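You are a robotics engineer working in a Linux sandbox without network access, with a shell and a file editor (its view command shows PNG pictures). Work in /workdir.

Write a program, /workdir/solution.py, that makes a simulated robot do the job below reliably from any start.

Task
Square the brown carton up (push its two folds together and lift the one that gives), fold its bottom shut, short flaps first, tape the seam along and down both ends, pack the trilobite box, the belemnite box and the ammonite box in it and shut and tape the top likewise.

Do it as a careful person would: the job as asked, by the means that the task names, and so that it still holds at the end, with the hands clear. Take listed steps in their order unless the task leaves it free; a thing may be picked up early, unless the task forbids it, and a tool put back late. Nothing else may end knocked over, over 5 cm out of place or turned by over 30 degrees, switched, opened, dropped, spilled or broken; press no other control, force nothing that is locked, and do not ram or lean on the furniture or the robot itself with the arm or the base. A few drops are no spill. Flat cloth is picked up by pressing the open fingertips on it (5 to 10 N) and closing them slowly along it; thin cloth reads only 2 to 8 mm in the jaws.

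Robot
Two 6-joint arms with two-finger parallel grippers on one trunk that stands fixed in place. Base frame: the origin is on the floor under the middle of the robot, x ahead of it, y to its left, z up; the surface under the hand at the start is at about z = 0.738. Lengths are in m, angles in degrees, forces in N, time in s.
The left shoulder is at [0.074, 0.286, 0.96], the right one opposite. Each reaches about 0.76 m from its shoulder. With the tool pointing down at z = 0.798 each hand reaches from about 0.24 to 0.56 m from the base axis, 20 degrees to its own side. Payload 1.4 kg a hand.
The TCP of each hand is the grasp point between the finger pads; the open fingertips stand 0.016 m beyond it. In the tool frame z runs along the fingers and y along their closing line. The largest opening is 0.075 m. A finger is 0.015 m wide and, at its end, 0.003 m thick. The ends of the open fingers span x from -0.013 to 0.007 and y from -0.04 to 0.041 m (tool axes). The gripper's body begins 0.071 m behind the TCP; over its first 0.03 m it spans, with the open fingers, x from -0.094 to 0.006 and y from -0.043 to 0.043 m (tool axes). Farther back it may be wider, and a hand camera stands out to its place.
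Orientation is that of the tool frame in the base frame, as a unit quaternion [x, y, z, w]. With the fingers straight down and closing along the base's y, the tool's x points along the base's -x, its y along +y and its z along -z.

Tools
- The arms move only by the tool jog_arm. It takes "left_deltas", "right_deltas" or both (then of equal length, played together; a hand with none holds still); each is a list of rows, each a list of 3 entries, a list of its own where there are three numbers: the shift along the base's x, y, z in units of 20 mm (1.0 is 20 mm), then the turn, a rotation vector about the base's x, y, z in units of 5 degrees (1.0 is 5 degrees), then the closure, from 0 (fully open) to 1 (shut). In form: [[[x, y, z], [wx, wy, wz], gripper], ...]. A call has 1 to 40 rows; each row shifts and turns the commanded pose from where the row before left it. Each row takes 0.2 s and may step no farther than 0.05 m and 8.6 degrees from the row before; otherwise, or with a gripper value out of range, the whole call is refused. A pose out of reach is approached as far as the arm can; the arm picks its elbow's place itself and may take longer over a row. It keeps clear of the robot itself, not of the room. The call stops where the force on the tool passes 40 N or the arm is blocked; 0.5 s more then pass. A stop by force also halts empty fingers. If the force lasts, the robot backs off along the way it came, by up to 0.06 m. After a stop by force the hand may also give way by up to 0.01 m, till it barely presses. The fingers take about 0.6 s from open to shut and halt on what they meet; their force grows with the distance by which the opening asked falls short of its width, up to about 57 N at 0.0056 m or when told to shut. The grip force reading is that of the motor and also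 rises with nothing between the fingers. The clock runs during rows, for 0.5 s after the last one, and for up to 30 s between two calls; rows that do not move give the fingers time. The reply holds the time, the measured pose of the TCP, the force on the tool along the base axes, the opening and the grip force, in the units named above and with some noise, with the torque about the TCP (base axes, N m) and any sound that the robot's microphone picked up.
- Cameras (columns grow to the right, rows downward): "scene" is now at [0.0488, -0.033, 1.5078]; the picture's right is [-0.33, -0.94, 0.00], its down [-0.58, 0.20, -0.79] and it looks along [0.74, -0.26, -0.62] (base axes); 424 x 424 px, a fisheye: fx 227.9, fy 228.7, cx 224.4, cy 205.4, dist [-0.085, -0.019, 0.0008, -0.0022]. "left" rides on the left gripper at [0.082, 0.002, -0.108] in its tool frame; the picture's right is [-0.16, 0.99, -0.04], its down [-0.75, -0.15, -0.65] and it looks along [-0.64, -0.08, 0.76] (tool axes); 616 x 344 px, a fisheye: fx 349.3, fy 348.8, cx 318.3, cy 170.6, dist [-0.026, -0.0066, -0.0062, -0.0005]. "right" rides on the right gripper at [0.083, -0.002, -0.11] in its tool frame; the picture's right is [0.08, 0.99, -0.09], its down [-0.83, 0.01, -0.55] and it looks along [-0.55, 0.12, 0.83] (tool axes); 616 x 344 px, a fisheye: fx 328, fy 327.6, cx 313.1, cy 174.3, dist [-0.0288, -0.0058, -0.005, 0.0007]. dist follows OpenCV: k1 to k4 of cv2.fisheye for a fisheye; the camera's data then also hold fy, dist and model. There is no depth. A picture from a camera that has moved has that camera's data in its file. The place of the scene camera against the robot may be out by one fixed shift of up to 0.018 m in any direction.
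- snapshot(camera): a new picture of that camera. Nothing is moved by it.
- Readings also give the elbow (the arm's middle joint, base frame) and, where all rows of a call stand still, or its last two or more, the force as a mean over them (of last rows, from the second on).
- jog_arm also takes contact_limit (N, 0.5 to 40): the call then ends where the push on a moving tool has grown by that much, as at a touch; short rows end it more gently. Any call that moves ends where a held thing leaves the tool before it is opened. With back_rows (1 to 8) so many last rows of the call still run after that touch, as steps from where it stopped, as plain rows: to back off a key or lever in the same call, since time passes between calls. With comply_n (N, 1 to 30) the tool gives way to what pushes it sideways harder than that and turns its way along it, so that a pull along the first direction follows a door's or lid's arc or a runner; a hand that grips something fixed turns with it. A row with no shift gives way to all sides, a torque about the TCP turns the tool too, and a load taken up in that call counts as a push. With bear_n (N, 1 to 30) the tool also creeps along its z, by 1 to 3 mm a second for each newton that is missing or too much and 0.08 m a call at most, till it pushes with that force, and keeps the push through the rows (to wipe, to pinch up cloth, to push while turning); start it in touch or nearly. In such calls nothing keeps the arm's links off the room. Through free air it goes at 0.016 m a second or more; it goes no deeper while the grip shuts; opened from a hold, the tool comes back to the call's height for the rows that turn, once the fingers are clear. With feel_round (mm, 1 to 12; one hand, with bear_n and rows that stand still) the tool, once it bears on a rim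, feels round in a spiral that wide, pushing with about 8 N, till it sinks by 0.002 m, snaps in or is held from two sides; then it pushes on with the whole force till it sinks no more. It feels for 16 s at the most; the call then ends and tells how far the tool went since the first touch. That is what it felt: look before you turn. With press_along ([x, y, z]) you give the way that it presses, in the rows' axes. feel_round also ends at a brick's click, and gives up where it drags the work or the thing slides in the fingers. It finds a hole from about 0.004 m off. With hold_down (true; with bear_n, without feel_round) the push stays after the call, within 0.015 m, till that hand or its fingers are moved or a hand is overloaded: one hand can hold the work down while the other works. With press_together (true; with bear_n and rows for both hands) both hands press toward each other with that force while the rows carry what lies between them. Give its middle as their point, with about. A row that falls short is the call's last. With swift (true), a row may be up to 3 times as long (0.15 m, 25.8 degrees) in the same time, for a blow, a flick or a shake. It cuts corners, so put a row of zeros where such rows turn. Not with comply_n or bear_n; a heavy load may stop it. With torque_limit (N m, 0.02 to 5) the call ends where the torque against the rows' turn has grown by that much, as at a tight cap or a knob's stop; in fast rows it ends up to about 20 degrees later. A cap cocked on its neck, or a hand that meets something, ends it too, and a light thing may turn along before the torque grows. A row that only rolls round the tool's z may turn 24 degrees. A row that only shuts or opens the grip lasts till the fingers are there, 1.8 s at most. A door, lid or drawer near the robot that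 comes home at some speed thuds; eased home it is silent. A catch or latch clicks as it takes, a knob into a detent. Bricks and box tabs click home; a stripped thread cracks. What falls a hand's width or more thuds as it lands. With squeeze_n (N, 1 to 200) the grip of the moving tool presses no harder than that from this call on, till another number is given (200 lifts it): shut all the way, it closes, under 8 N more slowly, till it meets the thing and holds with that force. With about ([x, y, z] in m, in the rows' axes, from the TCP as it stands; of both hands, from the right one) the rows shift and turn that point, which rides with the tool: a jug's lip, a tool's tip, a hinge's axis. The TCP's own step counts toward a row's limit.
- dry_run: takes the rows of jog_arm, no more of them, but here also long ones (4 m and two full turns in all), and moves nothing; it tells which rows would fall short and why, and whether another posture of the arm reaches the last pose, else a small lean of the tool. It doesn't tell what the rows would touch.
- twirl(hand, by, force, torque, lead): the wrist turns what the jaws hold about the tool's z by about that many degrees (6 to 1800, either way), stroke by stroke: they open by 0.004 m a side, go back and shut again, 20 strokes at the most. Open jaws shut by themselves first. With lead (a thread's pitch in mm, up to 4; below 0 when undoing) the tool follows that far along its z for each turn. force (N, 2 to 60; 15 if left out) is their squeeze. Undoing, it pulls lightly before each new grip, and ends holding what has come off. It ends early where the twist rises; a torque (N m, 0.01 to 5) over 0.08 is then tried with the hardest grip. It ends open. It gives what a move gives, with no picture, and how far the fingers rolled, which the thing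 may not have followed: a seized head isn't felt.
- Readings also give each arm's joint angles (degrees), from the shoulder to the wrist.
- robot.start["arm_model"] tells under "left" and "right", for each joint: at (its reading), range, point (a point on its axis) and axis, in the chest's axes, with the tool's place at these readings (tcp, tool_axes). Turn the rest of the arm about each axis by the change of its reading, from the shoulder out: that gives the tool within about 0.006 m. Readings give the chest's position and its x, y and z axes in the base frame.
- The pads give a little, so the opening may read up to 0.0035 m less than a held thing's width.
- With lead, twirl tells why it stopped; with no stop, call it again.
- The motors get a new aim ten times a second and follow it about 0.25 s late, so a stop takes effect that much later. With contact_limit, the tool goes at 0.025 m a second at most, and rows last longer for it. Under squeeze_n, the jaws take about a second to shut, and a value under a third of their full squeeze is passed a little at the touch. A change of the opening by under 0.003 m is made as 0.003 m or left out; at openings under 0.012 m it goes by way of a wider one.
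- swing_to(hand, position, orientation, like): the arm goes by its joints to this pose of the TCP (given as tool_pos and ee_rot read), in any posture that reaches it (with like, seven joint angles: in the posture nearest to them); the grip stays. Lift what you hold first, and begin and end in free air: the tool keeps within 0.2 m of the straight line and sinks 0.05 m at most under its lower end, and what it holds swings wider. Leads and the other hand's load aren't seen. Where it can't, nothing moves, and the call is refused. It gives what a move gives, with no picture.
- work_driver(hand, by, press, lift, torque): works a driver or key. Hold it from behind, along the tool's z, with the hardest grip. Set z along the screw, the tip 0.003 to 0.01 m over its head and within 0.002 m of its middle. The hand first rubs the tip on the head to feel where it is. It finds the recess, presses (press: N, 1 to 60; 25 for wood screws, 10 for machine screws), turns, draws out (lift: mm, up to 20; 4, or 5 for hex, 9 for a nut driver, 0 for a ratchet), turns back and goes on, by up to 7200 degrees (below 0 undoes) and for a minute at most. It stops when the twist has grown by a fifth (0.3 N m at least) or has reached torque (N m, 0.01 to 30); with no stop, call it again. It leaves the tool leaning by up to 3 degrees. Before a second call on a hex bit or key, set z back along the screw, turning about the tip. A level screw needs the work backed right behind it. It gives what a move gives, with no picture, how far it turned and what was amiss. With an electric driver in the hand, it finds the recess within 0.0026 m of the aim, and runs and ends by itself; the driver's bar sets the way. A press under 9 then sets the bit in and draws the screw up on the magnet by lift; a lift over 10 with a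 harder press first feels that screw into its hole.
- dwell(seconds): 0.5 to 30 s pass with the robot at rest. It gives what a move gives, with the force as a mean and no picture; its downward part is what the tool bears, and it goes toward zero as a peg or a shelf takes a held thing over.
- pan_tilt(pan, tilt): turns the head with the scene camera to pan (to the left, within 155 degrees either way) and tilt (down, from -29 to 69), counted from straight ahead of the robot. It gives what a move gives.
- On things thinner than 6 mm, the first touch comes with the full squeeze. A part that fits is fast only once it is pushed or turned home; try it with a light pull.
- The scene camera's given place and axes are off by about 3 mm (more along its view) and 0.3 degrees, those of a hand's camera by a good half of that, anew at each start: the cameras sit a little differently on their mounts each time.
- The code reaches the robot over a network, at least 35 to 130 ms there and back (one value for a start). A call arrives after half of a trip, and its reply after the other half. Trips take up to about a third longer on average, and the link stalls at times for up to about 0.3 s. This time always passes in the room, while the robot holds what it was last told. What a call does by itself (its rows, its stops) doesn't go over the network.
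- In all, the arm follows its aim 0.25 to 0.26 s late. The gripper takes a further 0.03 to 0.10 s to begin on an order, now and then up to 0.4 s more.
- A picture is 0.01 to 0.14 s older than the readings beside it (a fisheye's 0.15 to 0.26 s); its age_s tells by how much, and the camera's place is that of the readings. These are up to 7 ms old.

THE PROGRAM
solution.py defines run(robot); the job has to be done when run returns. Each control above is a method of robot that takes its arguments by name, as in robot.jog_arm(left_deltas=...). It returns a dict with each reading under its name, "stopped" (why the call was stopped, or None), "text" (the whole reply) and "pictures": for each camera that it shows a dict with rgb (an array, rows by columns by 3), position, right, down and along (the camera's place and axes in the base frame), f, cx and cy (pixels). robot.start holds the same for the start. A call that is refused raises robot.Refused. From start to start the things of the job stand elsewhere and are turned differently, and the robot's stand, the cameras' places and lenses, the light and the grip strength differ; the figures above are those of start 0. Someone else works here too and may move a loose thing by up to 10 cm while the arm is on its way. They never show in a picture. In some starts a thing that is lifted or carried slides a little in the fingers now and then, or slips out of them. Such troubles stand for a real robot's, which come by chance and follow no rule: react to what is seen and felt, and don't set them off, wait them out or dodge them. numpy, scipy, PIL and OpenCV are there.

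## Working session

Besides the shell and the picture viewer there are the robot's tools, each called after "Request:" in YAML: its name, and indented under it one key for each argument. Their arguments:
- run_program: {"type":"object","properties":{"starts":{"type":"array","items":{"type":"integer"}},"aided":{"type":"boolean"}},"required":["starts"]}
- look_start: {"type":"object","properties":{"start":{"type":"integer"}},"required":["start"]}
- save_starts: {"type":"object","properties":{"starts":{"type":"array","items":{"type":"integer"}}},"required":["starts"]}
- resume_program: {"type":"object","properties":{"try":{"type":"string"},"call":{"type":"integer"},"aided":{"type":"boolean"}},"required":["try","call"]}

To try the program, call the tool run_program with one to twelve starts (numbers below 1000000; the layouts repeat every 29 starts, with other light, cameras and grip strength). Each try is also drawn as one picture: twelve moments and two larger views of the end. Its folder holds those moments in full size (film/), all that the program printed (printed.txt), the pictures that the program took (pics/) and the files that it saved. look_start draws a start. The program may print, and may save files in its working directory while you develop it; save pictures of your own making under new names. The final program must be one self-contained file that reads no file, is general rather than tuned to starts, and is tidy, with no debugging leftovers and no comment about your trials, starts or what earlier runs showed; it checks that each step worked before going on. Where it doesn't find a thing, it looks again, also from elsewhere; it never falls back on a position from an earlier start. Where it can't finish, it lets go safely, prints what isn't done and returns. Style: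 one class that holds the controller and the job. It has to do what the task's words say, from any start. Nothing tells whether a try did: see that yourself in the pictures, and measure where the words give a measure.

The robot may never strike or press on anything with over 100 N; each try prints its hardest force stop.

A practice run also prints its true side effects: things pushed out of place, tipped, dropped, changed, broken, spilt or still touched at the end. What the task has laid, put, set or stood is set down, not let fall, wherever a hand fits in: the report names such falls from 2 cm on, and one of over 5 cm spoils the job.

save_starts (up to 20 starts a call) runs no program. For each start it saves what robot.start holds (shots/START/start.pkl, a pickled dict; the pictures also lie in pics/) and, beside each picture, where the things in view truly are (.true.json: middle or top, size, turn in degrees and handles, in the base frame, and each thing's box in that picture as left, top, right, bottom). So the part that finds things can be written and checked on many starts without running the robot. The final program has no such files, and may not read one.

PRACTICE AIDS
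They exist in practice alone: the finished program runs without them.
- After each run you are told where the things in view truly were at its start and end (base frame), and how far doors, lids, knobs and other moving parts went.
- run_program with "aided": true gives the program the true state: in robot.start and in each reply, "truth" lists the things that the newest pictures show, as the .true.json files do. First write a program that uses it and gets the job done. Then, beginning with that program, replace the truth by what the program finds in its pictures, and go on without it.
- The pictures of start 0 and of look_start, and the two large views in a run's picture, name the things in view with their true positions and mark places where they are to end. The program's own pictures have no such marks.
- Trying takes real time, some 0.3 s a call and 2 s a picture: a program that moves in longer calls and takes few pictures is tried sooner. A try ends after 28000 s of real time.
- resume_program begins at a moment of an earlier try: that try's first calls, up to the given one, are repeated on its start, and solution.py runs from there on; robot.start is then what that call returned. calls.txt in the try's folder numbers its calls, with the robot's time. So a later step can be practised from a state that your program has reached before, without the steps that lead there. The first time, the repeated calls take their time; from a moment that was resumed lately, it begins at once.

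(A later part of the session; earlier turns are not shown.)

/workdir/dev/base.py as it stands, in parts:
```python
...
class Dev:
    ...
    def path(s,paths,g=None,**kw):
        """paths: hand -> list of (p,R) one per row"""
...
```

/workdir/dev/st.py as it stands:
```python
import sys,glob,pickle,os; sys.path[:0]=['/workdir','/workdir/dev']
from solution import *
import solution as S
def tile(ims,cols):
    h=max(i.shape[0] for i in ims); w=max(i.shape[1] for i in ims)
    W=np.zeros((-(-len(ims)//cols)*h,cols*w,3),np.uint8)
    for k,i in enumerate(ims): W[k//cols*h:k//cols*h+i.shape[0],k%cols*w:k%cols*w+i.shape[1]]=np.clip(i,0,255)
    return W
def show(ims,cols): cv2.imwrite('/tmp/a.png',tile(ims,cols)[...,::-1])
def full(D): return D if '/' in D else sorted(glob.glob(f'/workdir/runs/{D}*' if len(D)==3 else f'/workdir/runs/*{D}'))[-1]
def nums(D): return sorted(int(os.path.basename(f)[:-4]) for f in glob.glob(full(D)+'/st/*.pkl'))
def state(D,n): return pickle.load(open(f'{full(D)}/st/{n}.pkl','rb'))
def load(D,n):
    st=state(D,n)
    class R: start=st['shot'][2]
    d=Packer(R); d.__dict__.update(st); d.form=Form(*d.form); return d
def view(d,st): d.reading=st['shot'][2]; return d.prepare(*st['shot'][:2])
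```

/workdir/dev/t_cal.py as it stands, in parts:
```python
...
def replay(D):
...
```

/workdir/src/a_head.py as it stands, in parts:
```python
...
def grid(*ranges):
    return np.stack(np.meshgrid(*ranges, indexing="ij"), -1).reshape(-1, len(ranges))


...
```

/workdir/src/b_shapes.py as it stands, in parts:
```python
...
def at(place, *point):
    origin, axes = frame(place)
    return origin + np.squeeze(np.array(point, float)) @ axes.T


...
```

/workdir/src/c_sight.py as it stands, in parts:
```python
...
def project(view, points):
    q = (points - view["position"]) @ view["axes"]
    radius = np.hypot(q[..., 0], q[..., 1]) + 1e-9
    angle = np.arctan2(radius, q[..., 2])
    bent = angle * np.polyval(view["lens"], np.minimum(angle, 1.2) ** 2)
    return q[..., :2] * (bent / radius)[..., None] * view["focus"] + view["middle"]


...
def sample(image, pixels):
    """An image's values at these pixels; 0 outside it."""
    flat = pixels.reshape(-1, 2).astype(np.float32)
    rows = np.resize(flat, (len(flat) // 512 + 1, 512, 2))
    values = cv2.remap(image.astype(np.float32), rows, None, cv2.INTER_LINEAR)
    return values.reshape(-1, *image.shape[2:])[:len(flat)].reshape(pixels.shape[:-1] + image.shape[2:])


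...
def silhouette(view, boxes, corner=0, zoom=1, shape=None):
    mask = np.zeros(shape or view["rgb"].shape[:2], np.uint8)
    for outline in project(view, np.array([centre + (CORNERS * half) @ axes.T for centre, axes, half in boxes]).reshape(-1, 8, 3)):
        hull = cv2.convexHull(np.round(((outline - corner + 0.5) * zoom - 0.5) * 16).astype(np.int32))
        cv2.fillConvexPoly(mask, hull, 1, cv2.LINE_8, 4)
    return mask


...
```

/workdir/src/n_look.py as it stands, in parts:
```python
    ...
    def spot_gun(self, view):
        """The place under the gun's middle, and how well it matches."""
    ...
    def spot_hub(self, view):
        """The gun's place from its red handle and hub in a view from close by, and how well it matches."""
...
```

Request:
run_program:
  starts: [2030,2035,2042,2044,2046,2048]
  aided: true

```text
start 2030: the program ran to its end; ended at 6 s after 3 calls; force stops 0; side effects: none; picture: runs/079_start2030/film.png
truly, at the start (base frame, m): brown carton middle [0.427, -0.273, 0.74], turned -99.0 degrees; trilobite box middle [0.584, 0.052, 0.765], turned -33.0 degrees; brown carton inside top [0.387, -0.267, 0.811], turned -99.0 degrees; belemnite box middle [0.483, -0.1, 0.765], turned -117.0 degrees; ammonite box middle [0.539, -0.035, 0.765], turned 148.0 degrees; brown carton left bottom flap middle [0.355, -0.231, 0.746], turned to 0.0 degrees (shut 90.0, open 0.0); brown carton front bottom flap middle [0.346, -0.26, 0.74], turned to 0.0 degrees (shut 90.0, open 0.0); brown carton left wall middle [0.431, -0.243, 0.746], turned to 2.0 degrees (shut 90.0, open 0.0); brown carton back bottom flap middle [0.325, -0.399, 0.748], turned to 0.0 degrees (shut 90.0, open 0.0); brown carton left top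 flap middle [0.508, -0.255, 0.746], turned to 0.0 degrees (shut 90.0, open 0.0); brown carton back wall middle [0.405, -0.411, 0.748], turned to 178.0 degrees (shut 90.0, open 0.0); brown carton front top flap middle [0.507, -0.285, 0.74], turned to 0.0 degrees (shut 90.0, open 0.0); brown carton right bottom flap middle [0.324, -0.429, 0.742], turned to -0.0 degrees (shut 90.0, open 0.0); brown carton back top flap middle [0.486, -0.423, 0.748], turned to 0.0 degrees (shut 90.0, open 0.0); loan board middle [0.533, -0.029, 0.744], turned 153.0 degrees
truly, at the end (base frame, m): brown carton middle [0.427, -0.273, 0.74], turned -99.0 degrees; trilobite box middle [0.584, 0.052, 0.765], turned -33.0 degrees; brown carton inside top [0.387, -0.267, 0.811], turned -99.0 degrees; belemnite box middle [0.483, -0.1, 0.765], turned -117.0 degrees; ammonite box middle [0.539, -0.035, 0.765], turned 148.0 degrees; brown carton right bottom flap middle [0.324, -0.429, 0.742], turned to -0.0 degrees (shut 90.0, open 0.0); brown carton back bottom flap middle [0.325, -0.399, 0.748], turned to 0.0 degrees (shut 90.0, open 0.0); brown carton back wall middle [0.405, -0.411, 0.748], turned to 178.0 degrees (shut 90.0, open 0.0); red tape gun middle [0.444, -0.634, 0.767], turned -2.0 degrees
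truly, parts that move: brown carton left bottom flap turns from 90 (shut) to 0 (open) degrees: 0 at the start, 0 to 0 on the way, 0 at the end; brown carton front bottom flap turns from 90 (shut) to 0 (open) degrees: 0 at the start, 0 to 0 on the way, 0 at the end; brown carton left wall turns from 90 (shut) to 0 (open) degrees: 2 at the start, 2 to 2 on the way, 2 at the end; brown carton back bottom flap turns from 90 (shut) to 0 (open) degrees: 0 at the start, 0 to 0 on the way, 0 at the end; brown carton left top flap turns from 90 (shut) to 0 (open) degrees: 0 at the start, 0 to 0 on the way, 0 at the end; brown carton back wall turns from 90 (shut) to 0 (open) degrees: 178 at the start, 178 to 178 on the way, 178 at the end; brown carton front top flap turns from 90 (shut) to 0 (open) degrees: 0 at the start, 0 to 0 on the way, 0 at the end; brown carton right bottom flap turns from 90 (shut) to 0 (open) degrees: -0 at the start, -0 to -0 on the way, -0 at the end

start 2035: the program ran to its end; ended at 139 s after 66 calls; force stops 0; side effects: none; picture: runs/079_start2035/film.png
truly, at the start (base frame, m): brown carton middle [0.332, -0.206, 0.745], turned -66.0 degrees; trilobite box middle [0.439, 0.026, 0.77], turned -91.0 degrees; brown carton inside top [0.296, -0.222, 0.817], turned -66.0 degrees; belemnite box middle [0.358, 0.02, 0.77], turned 78.0 degrees; ammonite box middle [0.263, 0.024, 0.77], turned -103.0 degrees; loan board middle [0.35, 0.023, 0.75], turned -97.0 degrees; brown carton left bottom flap middle [0.249, -0.211, 0.751], turned to 0.0 degrees (shut 90.0, open 0.0); brown carton front bottom flap middle [0.258, -0.24, 0.745], turned to 0.0 degrees (shut 90.0, open 0.0); brown carton left wall middle [0.319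, -0.179, 0.751], turned to 2.0 degrees (shut 90.0, open 0.0); brown carton back bottom flap middle [0.316, -0.367, 0.754], turned to 0.0 degrees (shut 90.0, open 0.0); brown carton left top flap middle [0.39, -0.146, 0.751], turned to 0.0 degrees (shut 90.0, open 0.0); brown carton back wall middle [0.39, -0.333, 0.754], turned to 178.0 degrees (shut 90.0, open 0.0); brown carton front top flap middle [0.406, -0.172, 0.745], turned to 0.0 degrees (shut 90.0, open 0.0); brown carton back top flap middle [0.464, -0.3, 0.754], turned to 0.0 degrees (shut 90.0, open 0.0); carton leaflet middle [0.653, -0.329, 0.876], turned -87.0 degrees; red tape gun middle [0.294, -0.609, 0.772], turned 6.0 degrees
truly, at the end (base frame, m): brown carton middle [0.398, -0.214, 0.745], turned -95.0 degrees; trilobite box middle [0.439, 0.026, 0.77], turned -91.0 degrees; brown carton inside top [0.359, -0.211, 0.817], turned -95.0 degrees; belemnite box middle [0.358, 0.02, 0.77], turned 78.0 degrees; ammonite box middle [0.263, 0.024, 0.77], turned -103.0 degrees; brown carton back bottom flap middle [0.318, -0.202, 0.889], turned to 0.0 degrees (shut 90.0, open 0.0); brown carton back wall middle [0.399, -0.209, 0.889], turned to 87.8 degrees (shut 90.0, open 0.0); brown carton right bottom flap middle [0.312, -0.306, 0.817], turned to 0.0 degrees (shut 90.0, open 0.0); brown carton right wall middle [0.39, -0.313, 0.817], turned to 92.2 degrees (shut 90.0, open 0.0); brown carton left bottom flap middle [0.33, -0.103, 0.817], turned to 0.0 degrees (shut 90.0, open 0.0); brown carton front bottom flap middle [0.317, -0.207, 0.745], turned to 0.2 degrees (shut 90.0, open 0.0); brown carton back top flap middle [0.48, -0.216, 0.889], turned to 0.0 degrees (shut 90.0, open 0.0); brown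 carton left wall middle [0.408, -0.11, 0.817], turned to 92.2 degrees (shut 90.0, open 0.0); brown carton right top flap middle [0.467, -0.32, 0.817], turned to 0.0 degrees (shut 90.0, open 0.0); brown carton left top flap middle [0.485, -0.118, 0.817], turned to 1.4 degrees (shut 90.0, open 0.0); brown carton front top flap middle [0.479, -0.222, 0.745], turned to 0.0 degrees (shut 90.0, open 0.0)
truly, parts that move: brown carton left bottom flap turns from 90 (shut) to 0 (open) degrees: 0 at the start, 0 to 0 on the way, 0 at the end; brown carton front bottom flap turns from 90 (shut) to 0 (open) degrees: 0 at the start, 0 to 0.2 on the way, 0.2 at the end; brown carton left wall turns from 90 (shut) to 0 (open) degrees: 2 at the start, 2 to 135 on the way, 92.2 at the end; brown carton back bottom flap turns from 90 (shut) to 0 (open) degrees: 0 at the start, 0 to 0 on the way, 0 at the end; brown carton left top flap turns from 90 (shut) to 0 (open) degrees: 0 at the start, 0 to 1.9 on the way, 1.4 at the end; brown carton back wall turns from 90 (shut) to 0 (open) degrees: 178 at the start, 45 to 178 on the way, 87.8 at the end; brown carton front top flap turns from 90 (shut) to 0 (open) degrees: 0 at the start, 0 to 0 on the way, 0 at the end; brown carton back top flap turns from 90 (shut) to 0 (open) degrees: 0 at the start, 0 to 0 on the way, 0 at the end

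start 2042: the program ran to its end; ended at 5 s after 3 calls; force stops 0; side effects: none; picture: runs/079_start2042/film.png
truly, at the start (base frame, m): brown carton middle [0.499, -0.235, 0.747], turned -108.0 degrees; trilobite box middle [0.531, -0.029, 0.773], turned 16.0 degrees; brown carton inside top [0.461, -0.223, 0.819], turned -108.0 degrees; belemnite box middle [0.628, -0.05, 0.773], turned 108.0 degrees; ammonite box middle [0.451, -0.056, 0.773], turned -70.0 degrees; brown carton front bottom flap middle [0.421, -0.211, 0.747], turned to 0.0 degrees (shut 90.0, open 0.0); brown carton left bottom flap middle [0.434, -0.183, 0.754], turned to 0.0 degrees (shut 90.0, open 0.0); brown carton back bottom flap middle [0.378, -0.344, 0.756], turned to 0.0 degrees (shut 90.0, open 0.0); brown carton right bottom flap middle [0.373, -0.374, 0.75], turned to -0.0 degrees (shut 90.0, open 0.0); brown carton left wall middle [0.508, -0.207, 0.754], turned to 2.0 degrees (shut 90.0, open 0.0); brown carton back wall middle [0.456, -0.369, 0.756], turned to 178.0 degrees (shut 90.0, open 0.0); brown carton left top flap middle [0.581, -0.23, 0.754], turned to 0.0 degrees (shut 90.0, open 0.0); brown carton front top flap middle [0.576, -0.26, 0.747], turned to 0.0 degrees (shut 90.0, open 0.0); brown carton back top flap middle [0.533, -0.393, 0.756], turned to 0.0 degrees (shut 90.0, open 0.0); loan board middle [0.537, -0.045, 0.752], turned 91.0 degrees
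truly, at the end (base frame, m): brown carton middle [0.499, -0.235, 0.747], turned -108.0 degrees; trilobite box middle [0.531, -0.029, 0.773], turned 16.0 degrees; brown carton inside top [0.461, -0.223, 0.819], turned -108.0 degrees; belemnite box middle [0.628, -0.05, 0.773], turned 108.0 degrees; ammonite box middle [0.451, -0.056, 0.773], turned -70.0 degrees; brown carton right bottom flap middle [0.373, -0.374, 0.75], turned to -0.0 degrees (shut 90.0, open 0.0); brown carton back bottom flap middle [0.378, -0.344, 0.756], turned to 0.0 degrees (shut 90.0, open 0.0)
truly, parts that move: brown carton front bottom flap turns from 90 (shut) to 0 (open) degrees: 0 at the start, 0 to 0 on the way, 0 at the end; brown carton left bottom flap turns from 90 (shut) to 0 (open) degrees: 0 at the start, 0 to 0 on the way, 0 at the end; brown carton back bottom flap turns from 90 (shut) to 0 (open) degrees: 0 at the start, 0 to 0 on the way, 0 at the end; brown carton right bottom flap turns from 90 (shut) to 0 (open) degrees: -0 at the start, -0 to -0 on the way, -0 at the end; brown carton left wall turns from 90 (shut) to 0 (open) degrees: 2 at the start, 2 to 2 on the way, 2 at the end; brown carton back wall turns from 90 (shut) to 0 (open) degrees: 178 at the start, 178 to 178 on the way, 178 at the end; brown carton left top flap turns from 90 (shut) to 0 (open) degrees: 0 at the start, 0 to 0 on the way, 0 at the end; brown carton front top flap turns from 90 (shut) to 0 (open) degrees: 0 at the start, 0 to 0 on the way, 0 at the end

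start 2044: the program ran to its end; ended at 922 s after 476 calls; force stops 0; side effects: none; picture: runs/079_start2044/film.png
truly, at the start (base frame, m): brown carton middle [0.478, -0.094, 0.733], turned -100.0 degrees; trilobite box middle [0.365, 0.268, 0.758], turned -177.0 degrees; brown carton inside top [0.439, -0.087, 0.805], turned -100.0 degrees; belemnite box middle [0.361, 0.184, 0.758], turned -160.0 degrees; ammonite box middle [0.376, 0.111, 0.758], turned 24.0 degrees; loan board middle [0.369, 0.174, 0.737], turned -174.0 degrees; brown carton front bottom flap middle [0.398, -0.08, 0.733], turned to 0.0 degrees (shut 90.0, open 0.0); brown carton back bottom flap middle [0.374, -0.218, 0.742], turned to 0.0 degrees (shut 90.0, open 0.0); brown carton left bottom flap middle [0.407, -0.051, 0.739], turned to 0.0 degrees (shut 90.0, open 0.0); brown carton back wall middle [0.454, -0.232, 0.742], turned to 178.0 degrees (shut 90.0, open 0.0); brown carton left wall middle [0.483, -0.064, 0.739], turned to 2.0 degrees (shut 90.0, open 0.0); brown carton left top flap middle [0.559, -0.077, 0.739], turned to 0.0 degrees (shut 90.0, open 0.0); brown carton front top flap middle [0.558, -0.108, 0.733], turned to 0.0 degrees (shut 90.0, open 0.0); brown carton back top flap middle [0.534, -0.246, 0.742], turned to 0.0 degrees (shut 90.0, open 0.0); red tape gun middle [0.422, -0.466, 0.76], turned -24.0 degrees
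truly, at the end (base frame, m): brown carton middle [0.53, -0.19, 0.779], turned -82.0 degrees; ammonite box middle [0.482, -0.201, 0.754], turned -171.0 degrees; brown carton back top flap middle [0.424, -0.207, 0.824], turned to 90.3 degrees (shut 90.0, open 0.0); brown carton front top flap middle [0.495, -0.194, 0.824], turned to 90.3 degrees (shut 90.0, open 0.0); red tape gun middle [0.428, -0.45, 0.76], turned -9.0 degrees; brown carton left wall middle [0.446, -0.1, 0.779], turned to 88.6 degrees (shut 90.0, open 0.0); brown carton back wall middle [0.388, -0.211, 0.779], turned to 91.4 degrees (shut 90.0, open 0.0); brown carton right top flap middle [0.467, -0.266, 0.82], turned to 90.0 degrees (shut 90.0, open 0.0); brown carton back bottom flap middle [0.424, -0.207, 0.733], turned to 90.0 degrees (shut 90.0, open 0.0); brown carton right wall middle [0.472, -0.302, 0.779], turned to 88.6 degrees (shut 90.0, open 0.0); brown carton right bottom flap middle [0.467, -0.266, 0.737], turned to 89.7 degrees (shut 90.0, open 0.0); carton leaflet middle [0.759, -0.246, 0.864], turned -97.0 degrees; loan board middle [0.369, 0.174, 0.737], turned -174.0 degrees; polishing cloth middle [0.538, -0.758, 0.753], its own corners [[0.523, -0.742, 0.732], [0.557, -0.848, 0.741], [0.566, -0.7, 0.771], [0.562, -0.639, 0.732]], 19% lying open
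truly, parts that move: brown carton front bottom flap turns from 90 (shut) to 0 (open) degrees: 0 at the start, -0.4 to 90.4 on the way, 90 at the end; brown carton back bottom flap turns from 90 (shut) to 0 (open) degrees: 0 at the start, -4.1 to 90.4 on the way, 90 at the end; brown carton left bottom flap turns from 90 (shut) to 0 (open) degrees: 0 at the start, 0 to 111.9 on the way, 89.7 at the end; brown carton back wall turns from 90 (shut) to 0 (open) degrees: 178 at the start, 45 to 178 on the way, 91.4 at the end; brown carton left wall turns from 90 (shut) to 0 (open) degrees: 2 at the start, 2 to 135 on the way, 88.6 at the end; brown carton left top flap turns from 90 (shut) to 0 (open) degrees: 0 at the start, 0 to 113 on the way, 90 at the end; brown carton front top flap turns from 90 (shut) to 0 (open) degrees: 0 at the start, -2.4 to 90.3 on the way, 90.3 at the end; brown carton back top flap turns from 90 (shut) to 0 (open) degrees: 0 at the start, -3.9 to 90.4 on the way, 90.3 at the end

start 2046: the program ran to its end; ended at 106 s after 57 calls; force stops 0; side effects: none; picture: runs/079_start2046/film.png
truly, at the start (base frame, m): brown carton middle [0.285, -0.112, 0.735], turned -88.0 degrees; trilobite box middle [0.354, 0.083, 0.76], turned 94.0 degrees; brown carton inside top [0.245, -0.113, 0.807], turned -88.0 degrees; belemnite box middle [0.424, 0.095, 0.76], turned 78.0 degrees; ammonite box middle [0.285, 0.062, 0.76], turned -94.0 degrees; loan board middle [0.348, 0.08, 0.739], turned 97.0 degrees; brown carton left wall middle [0.284, -0.082, 0.741], turned to 2.0 degrees (shut 90.0, open 0.0); brown carton left top flap middle [0.361, -0.079, 0.741], turned to 0.0 degrees (shut 90.0, open 0.0); brown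 carton front top flap middle [0.366, -0.109, 0.735], turned to 0.0 degrees (shut 90.0, open 0.0); brown carton left bottom flap middle [0.206, -0.085, 0.741], turned to 0.0 degrees (shut 90.0, open 0.0); brown carton front bottom flap middle [0.204, -0.115, 0.735], turned to 0.0 degrees (shut 90.0, open 0.0); brown carton back wall middle [0.29, -0.252, 0.744], turned to 178.0 degrees (shut 90.0, open 0.0); brown carton back top flap middle [0.372, -0.248, 0.744], turned to 0.0 degrees (shut 90.0, open 0.0); brown carton back bottom flap middle [0.209, -0.255, 0.744], turned to 0.0 degrees (shut 90.0, open 0.0); carton leaflet middle [0.61, -0.11, 0.866], turned -83.0 degrees
truly, at the end (base frame, m): brown carton middle [0.285, -0.112, 0.735], turned -88.0 degrees; trilobite box middle [0.354, 0.083, 0.76], turned 94.0 degrees; brown carton inside top [0.245, -0.113, 0.807], turned -88.0 degrees; belemnite box middle [0.424, 0.095, 0.76], turned 78.0 degrees; ammonite box middle [0.285, 0.062, 0.76], turned -94.0 degrees; red tape gun middle [0.377, -0.512, 0.762], turned -8.0 degrees; brown carton back bottom flap middle [0.209, -0.255, 0.744], turned to 0.0 degrees (shut 90.0, open 0.0); brown carton right wall middle [0.292, -0.282, 0.737], turned to 2.0 degrees (shut 90.0, open 0.0); brown carton back wall middle [0.29, -0.252, 0.744], turned to 178.0 degrees (shut 90.0, open 0.0)
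truly, parts that move: brown carton left wall turns from 90 (shut) to 0 (open) degrees: 2 at the start, 2 to 2 on the way, 2 at the end; brown carton left top flap turns from 90 (shut) to 0 (open) degrees: 0 at the start, 0 to 0 on the way, 0 at the end; brown carton front top flap turns from 90 (shut) to 0 (open) degrees: 0 at the start, 0 to 0 on the way, 0 at the end; brown carton left bottom flap turns from 90 (shut) to 0 (open) degrees: 0 at the start, 0 to 0 on the way, 0 at the end; brown carton front bottom flap turns from 90 (shut) to 0 (open) degrees: 0 at the start, 0 to 0 on the way, 0 at the end; brown carton back wall turns from 90 (shut) to 0 (open) degrees: 178 at the start, 178 to 178 on the way, 178 at the end; brown carton back top flap turns from 90 (shut) to 0 (open) degrees: 0 at the start, 0 to 0 on the way, 0 at the end; brown carton back bottom flap turns from 90 (shut) to 0 (open) degrees: 0 at the start, 0 to 0 on the way, 0 at the end

start 2048: the program ran to its end; ended at 227 s after 112 calls; force stops 0; side effects: none; picture: runs/079_start2048/film.png
truly, at the start (base frame, m): brown carton middle [0.45, 0.003, 0.751], turned 0.0 degrees; trilobite box middle [0.471, 0.222, 0.775], turned -5.0 degrees; brown carton inside top [0.451, -0.036, 0.823], turned 0.0 degrees; belemnite box middle [0.387, 0.216, 0.775], turned 88.0 degrees; ammonite box middle [0.561, 0.201, 0.775], turned 104.0 degrees; brown carton left bottom flap middle [0.421, -0.074, 0.758], turned to 0.0 degrees (shut 90.0, open 0.0); brown carton left wall middle [0.42, 0.003, 0.758], turned to 2.0 degrees (shut 90.0, open 0.0); loan board middle [0.473, 0.211, 0.755], turned -88.0 degrees; brown carton front bottom flap middle [0.451, -0.078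, 0.751], turned to 0.0 degrees (shut 90.0, open 0.0); brown carton left top flap middle [0.42, 0.081, 0.758], turned to 0.0 degrees (shut 90.0, open 0.0); brown carton front top flap middle [0.45, 0.085, 0.751], turned to 0.0 degrees (shut 90.0, open 0.0); brown carton back top flap middle [0.59, 0.086, 0.76], turned to 0.0 degrees (shut 90.0, open 0.0); brown carton back bottom flap middle [0.591, -0.077, 0.76], turned to 0.0 degrees (shut 90.0, open 0.0); brown carton back wall middle [0.59, 0.005, 0.76], turned to 178.0 degrees (shut 90.0, open 0.0)
truly, at the end (base frame, m): brown carton middle [0.45, 0.003, 0.751], turned 0.0 degrees; trilobite box middle [0.471, 0.222, 0.775], turned -5.0 degrees; brown carton inside top [0.451, -0.036, 0.823], turned 0.0 degrees; belemnite box middle [0.387, 0.216, 0.775], turned 88.0 degrees; ammonite box middle [0.561, 0.201, 0.775], turned 104.0 degrees; red tape gun middle [0.474, -0.428, 0.779], turned -15.0 degrees; loan board middle [0.473, 0.211, 0.755], turned -88.0 degrees
truly, parts that move: brown carton left bottom flap turns from 90 (shut) to 0 (open) degrees: 0 at the start, 0 to 0 on the way, 0 at the end; brown carton left wall turns from 90 (shut) to 0 (open) degrees: 2 at the start, 2 to 2 on the way, 2 at the end; brown carton front bottom flap turns from 90 (shut) to 0 (open) degrees: 0 at the start, 0 to 0 on the way, 0 at the end; brown carton left top flap turns from 90 (shut) to 0 (open) degrees: 0 at the start, 0 to 0 on the way, 0 at the end; brown carton front top flap turns from 90 (shut) to 0 (open) degrees: 0 at the start, 0 to 0 on the way, 0 at the end; brown carton back top flap turns from 90 (shut) to 0 (open) degrees: 0 at the start, 0 to 0 on the way, 0 at the end; brown carton back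 bottom flap turns from 90 (shut) to 0 (open) degrees: 0 at the start, 0 to 0 on the way, 0 at the end; brown carton back wall turns from 90 (shut) to 0 (open) degrees: 178 at the start, 178 to 178 on the way, 178 at the end
```

```bash
cd /workdir && dev/sum 079 | cut -c1-520
```

```text
079_start2030 L0 t5 [] err 
079_start2035 L5 t139 [23 59] err [ 1. -4.] flanks=2 stands=1
    21:seen mv2 q0.96 err[0,-14]1; 62:travel<stand_up reach; 65:travel<stand_up reach; TROUBLE the arm's way is blocked
079_start2042 L12 t4 [] err 
079_start2044 L14 t922 [23 58 70 118 199 208 220 258 297 333 381 462 DONE] err [-1.  0.] flanks=9 picks=12
    21:seen mv0 q0.98 err[-11,7]1; tape6/0.56; tape3/0.49; 206:seen mv31 q0.93 err[-40,-2]-1; 206:seen mv28 q0.96 err[1,1]-0; tape1/0.43; tape8/0.55
079_start2046 L16 t106 [37] err [ 1. -7.]
    TROUBLE the tape gun can't be picked up
079_start2048 L18 t227 [] err 
    TROUBLE the carton, the boxes and the tape gun were not all found
```

```bash
cd /workdir && Q=s/x/x/ W=230 dev/lr 2035 58 66; echo;  W=150 dev/lr 2046 36 50; dev/py dev/t_cal.py 2046 2035 2044; dev/py dev/t_cal.py 2048 2>&1 | tail -2
```

```text
60 t130 travel<rest l [277,454,989] e[-4,-1,-1] q[-38,-11,108,62,89,-1] 
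 SWING 62 right None
62 t135 travel<stand_up r [264,-262,908] e[3,1,23] w41 q[58,-4,143,49,144,-2] right hand out of reach,:row 18 (row 18: the arm would meet the robot's body; short b
63 t136 travel<stand_up r [265,-259,948] e[3,3,1] w41 q[58,-10,137,60,144,-3] 
 SWING 65 right None
65 t138 travel<stand_up r [264,-258,919] e[4,5,35] w41 q[61,-5,143,51,147,-2] right hand out of reach,:row 3 (row 3: the arm would meet the robot's body; short by 
66 t139 travel<stand_up r [264,-257,960] e[1,2,1] w41 q[61,-11,137,62,147,-2] 
TROUBLE the arm's way is blocked

38 t76 travel<take_gun r [277,-517,829] e[-1,2,-4] w68 
40 t80 travel<rest r [106,-567,991] e[0,-1,1] w68 
42 t83 travel<take_gun r [265,-515,832] e[2,1,-1] w68 
44 t86 travel<rest r [106,-567,991] e[-1,-1,1] w68 
46 t90 travel<take_gun r [262,-515,831] e[1,1,-2] w68 
48 t93 travel<rest r [107,-567,991] e[0,-1,1] w68 
50 t96 travel<take_gun r [264,-514,832] e[1,2,-1] w68 
2046 000111001111 err [-2,0,1,0] track [4,2] gun [-41,0] -3 box [0,1] [-1,1] [-2,2] board [4,0] leaf [0,-7] -1
2035 11111111 err [0,-2,-1,1] track [0,-2] gun [-1,0] -1 box [3,-1] [2,0] [0,0] board [5,1] leaf [11,-9] 0
2044 10111111 err [0,1,0,0] track [-1,0] gun [-5,2] 1 box [1,4] [2,7] [0,5] board [-3,14] leaf [-1,-6] -0
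AGAIN 2048 000001001000010000000000000000 err [-7,10,-9,1] track [5,0] gun [-21,11] 4 box [-2,12] [-5,12] [-6,11] board [-6,-14] leaf [-260,162] 39
```

```bash
cd /workdir && cat > /tmp/t.py <<'E'
from st import *
ims=[]
def draw(v,boxes,w,k):
    m=silhouette(v,boxes,np.array(w[:2]),k,(int(w[3]*k),int(w[2]*k))); im=cv2.resize((255*(v['rgb']/255)**.7).astype(np.uint8)[w[1]:w[1]+w[3],w[0]:w[0]+w[2]],None,fx=k,fy=k)
    ims.append(cv2.drawContours(im,cv2.findContours(m,cv2.RETR_LIST,cv2.CHAIN_APPROX_NONE)[0],-1,(0,255,255)))
d=load('2046',41); v=view(d,state('2046',41)); c=project(v,d.gun[:3]).astype(int); draw(v,d.obstacles['gun'],(c[0]-55,c[1]-55,110,110),2.4); print(d.spot_gun(v))
ims.append(cv2.resize(np.dstack([v['red'],v['felt'],v['card']])[c[1]-55:c[1]+55,c[0]-55:c[0]+55]*255,None,fx=2.4,fy=2.4))
d=load('2046',39); v=view(d,state('2046',39)); draw(v,d.obstacles['gun'],(0,0,616,344),.75); print(d.spot_hub(v),d.gun)
cv2.imwrite('/tmp/a.png',np.hstack([i[:258] for i in ims]).astype(np.uint8)[...,::-1])
E
dev/py /tmp/t.py
```

```text
(array([  0.321     ,  -0.512     ,   0.73402182, -12.8       ]), np.float32(0.46625492))
(array([ 0.32225   , -0.4874375 ,  0.73402182,  8.18125   ]), np.float32(0.087304056)) [  0.336       -0.512        0.73402182 -11.2       ]
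```

View /tmp/a.png

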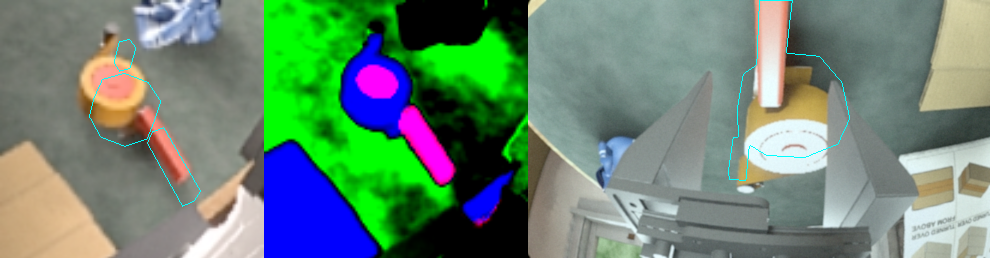

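```bash
cd /workdir && cat > /tmp/t.py <<'E'
from t_cal import *
os.environ['ALL']='1'
d=replay('2048'); v=d.scene
im=cv2.resize((255*(v['rgb']/255)**.7).astype(np.uint8)[90:290,40:398],(339,189))
show([im]+ims[:8],3)
E
dev/py /tmp/t.py
```

```text
AGAIN 
```

View /tmp/a.png

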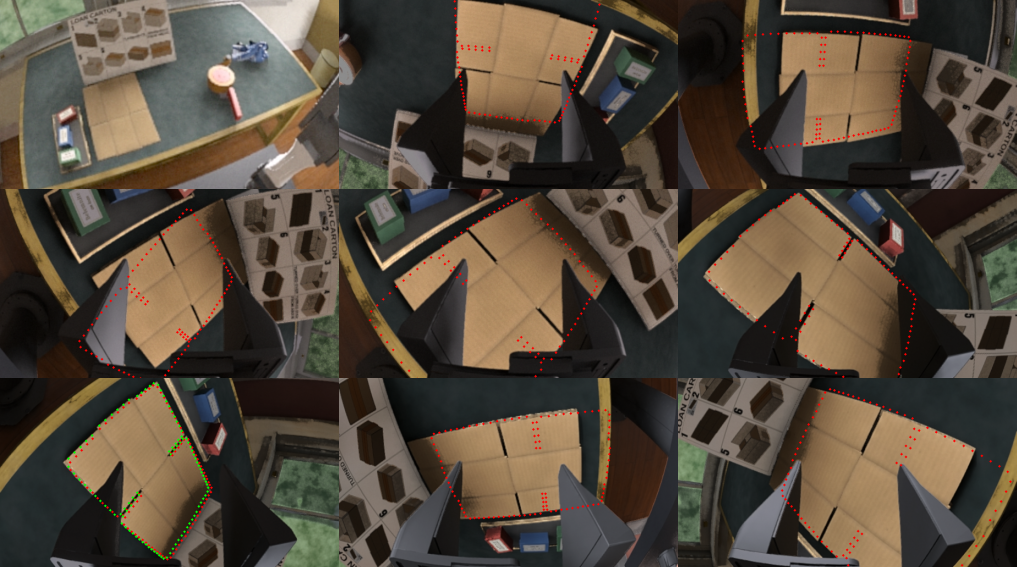

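```bash
cd /workdir && cat > dev/shots.py <<'E'
from st import *
def shots(word,cam,runs='07[7-9]* 0[89]* 1*'):
    """(run, n, state) of the snapshots taken within a method"""
    for D in sorted(sum((glob.glob('/workdir/runs/'+r) for r in runs.split()),[])):
        for n in nums(D):
            if os.path.exists(f'{D}/v{n:03d}_{cam}.png'):
                st=state(D,n)
                if word in st['shot'][3]: yield D,n,st
E
cat > /tmp/t.py <<'E'
from shots import *
L=list(shots('find_gun','right')); print(len(L)); ims=[]
for D,n,st in [L[i] for i in(3,4,5,16,22,30)]:
    d=load(D,n); v=view(d,st); t=st['truth']['red tape gun']; g=np.r_[t['centre'][:2],d.table,t['yaw']]
    P=grid(np.arange(-.09,.09,.001),np.arange(-.1,.2,.001),[.003])[:,[1,0,2]]; im=sample(255*(v['rgb']/255)**.7,project(v,at(g,P))).reshape(180,-1,3)[::-1].copy()
    im[::10,::10]=[0,255,255]; im[90,::2]=im[::2,100]=255; ims.append(im)
show(ims,3)
E
dev/py /tmp/t.py
```

```text
54
```

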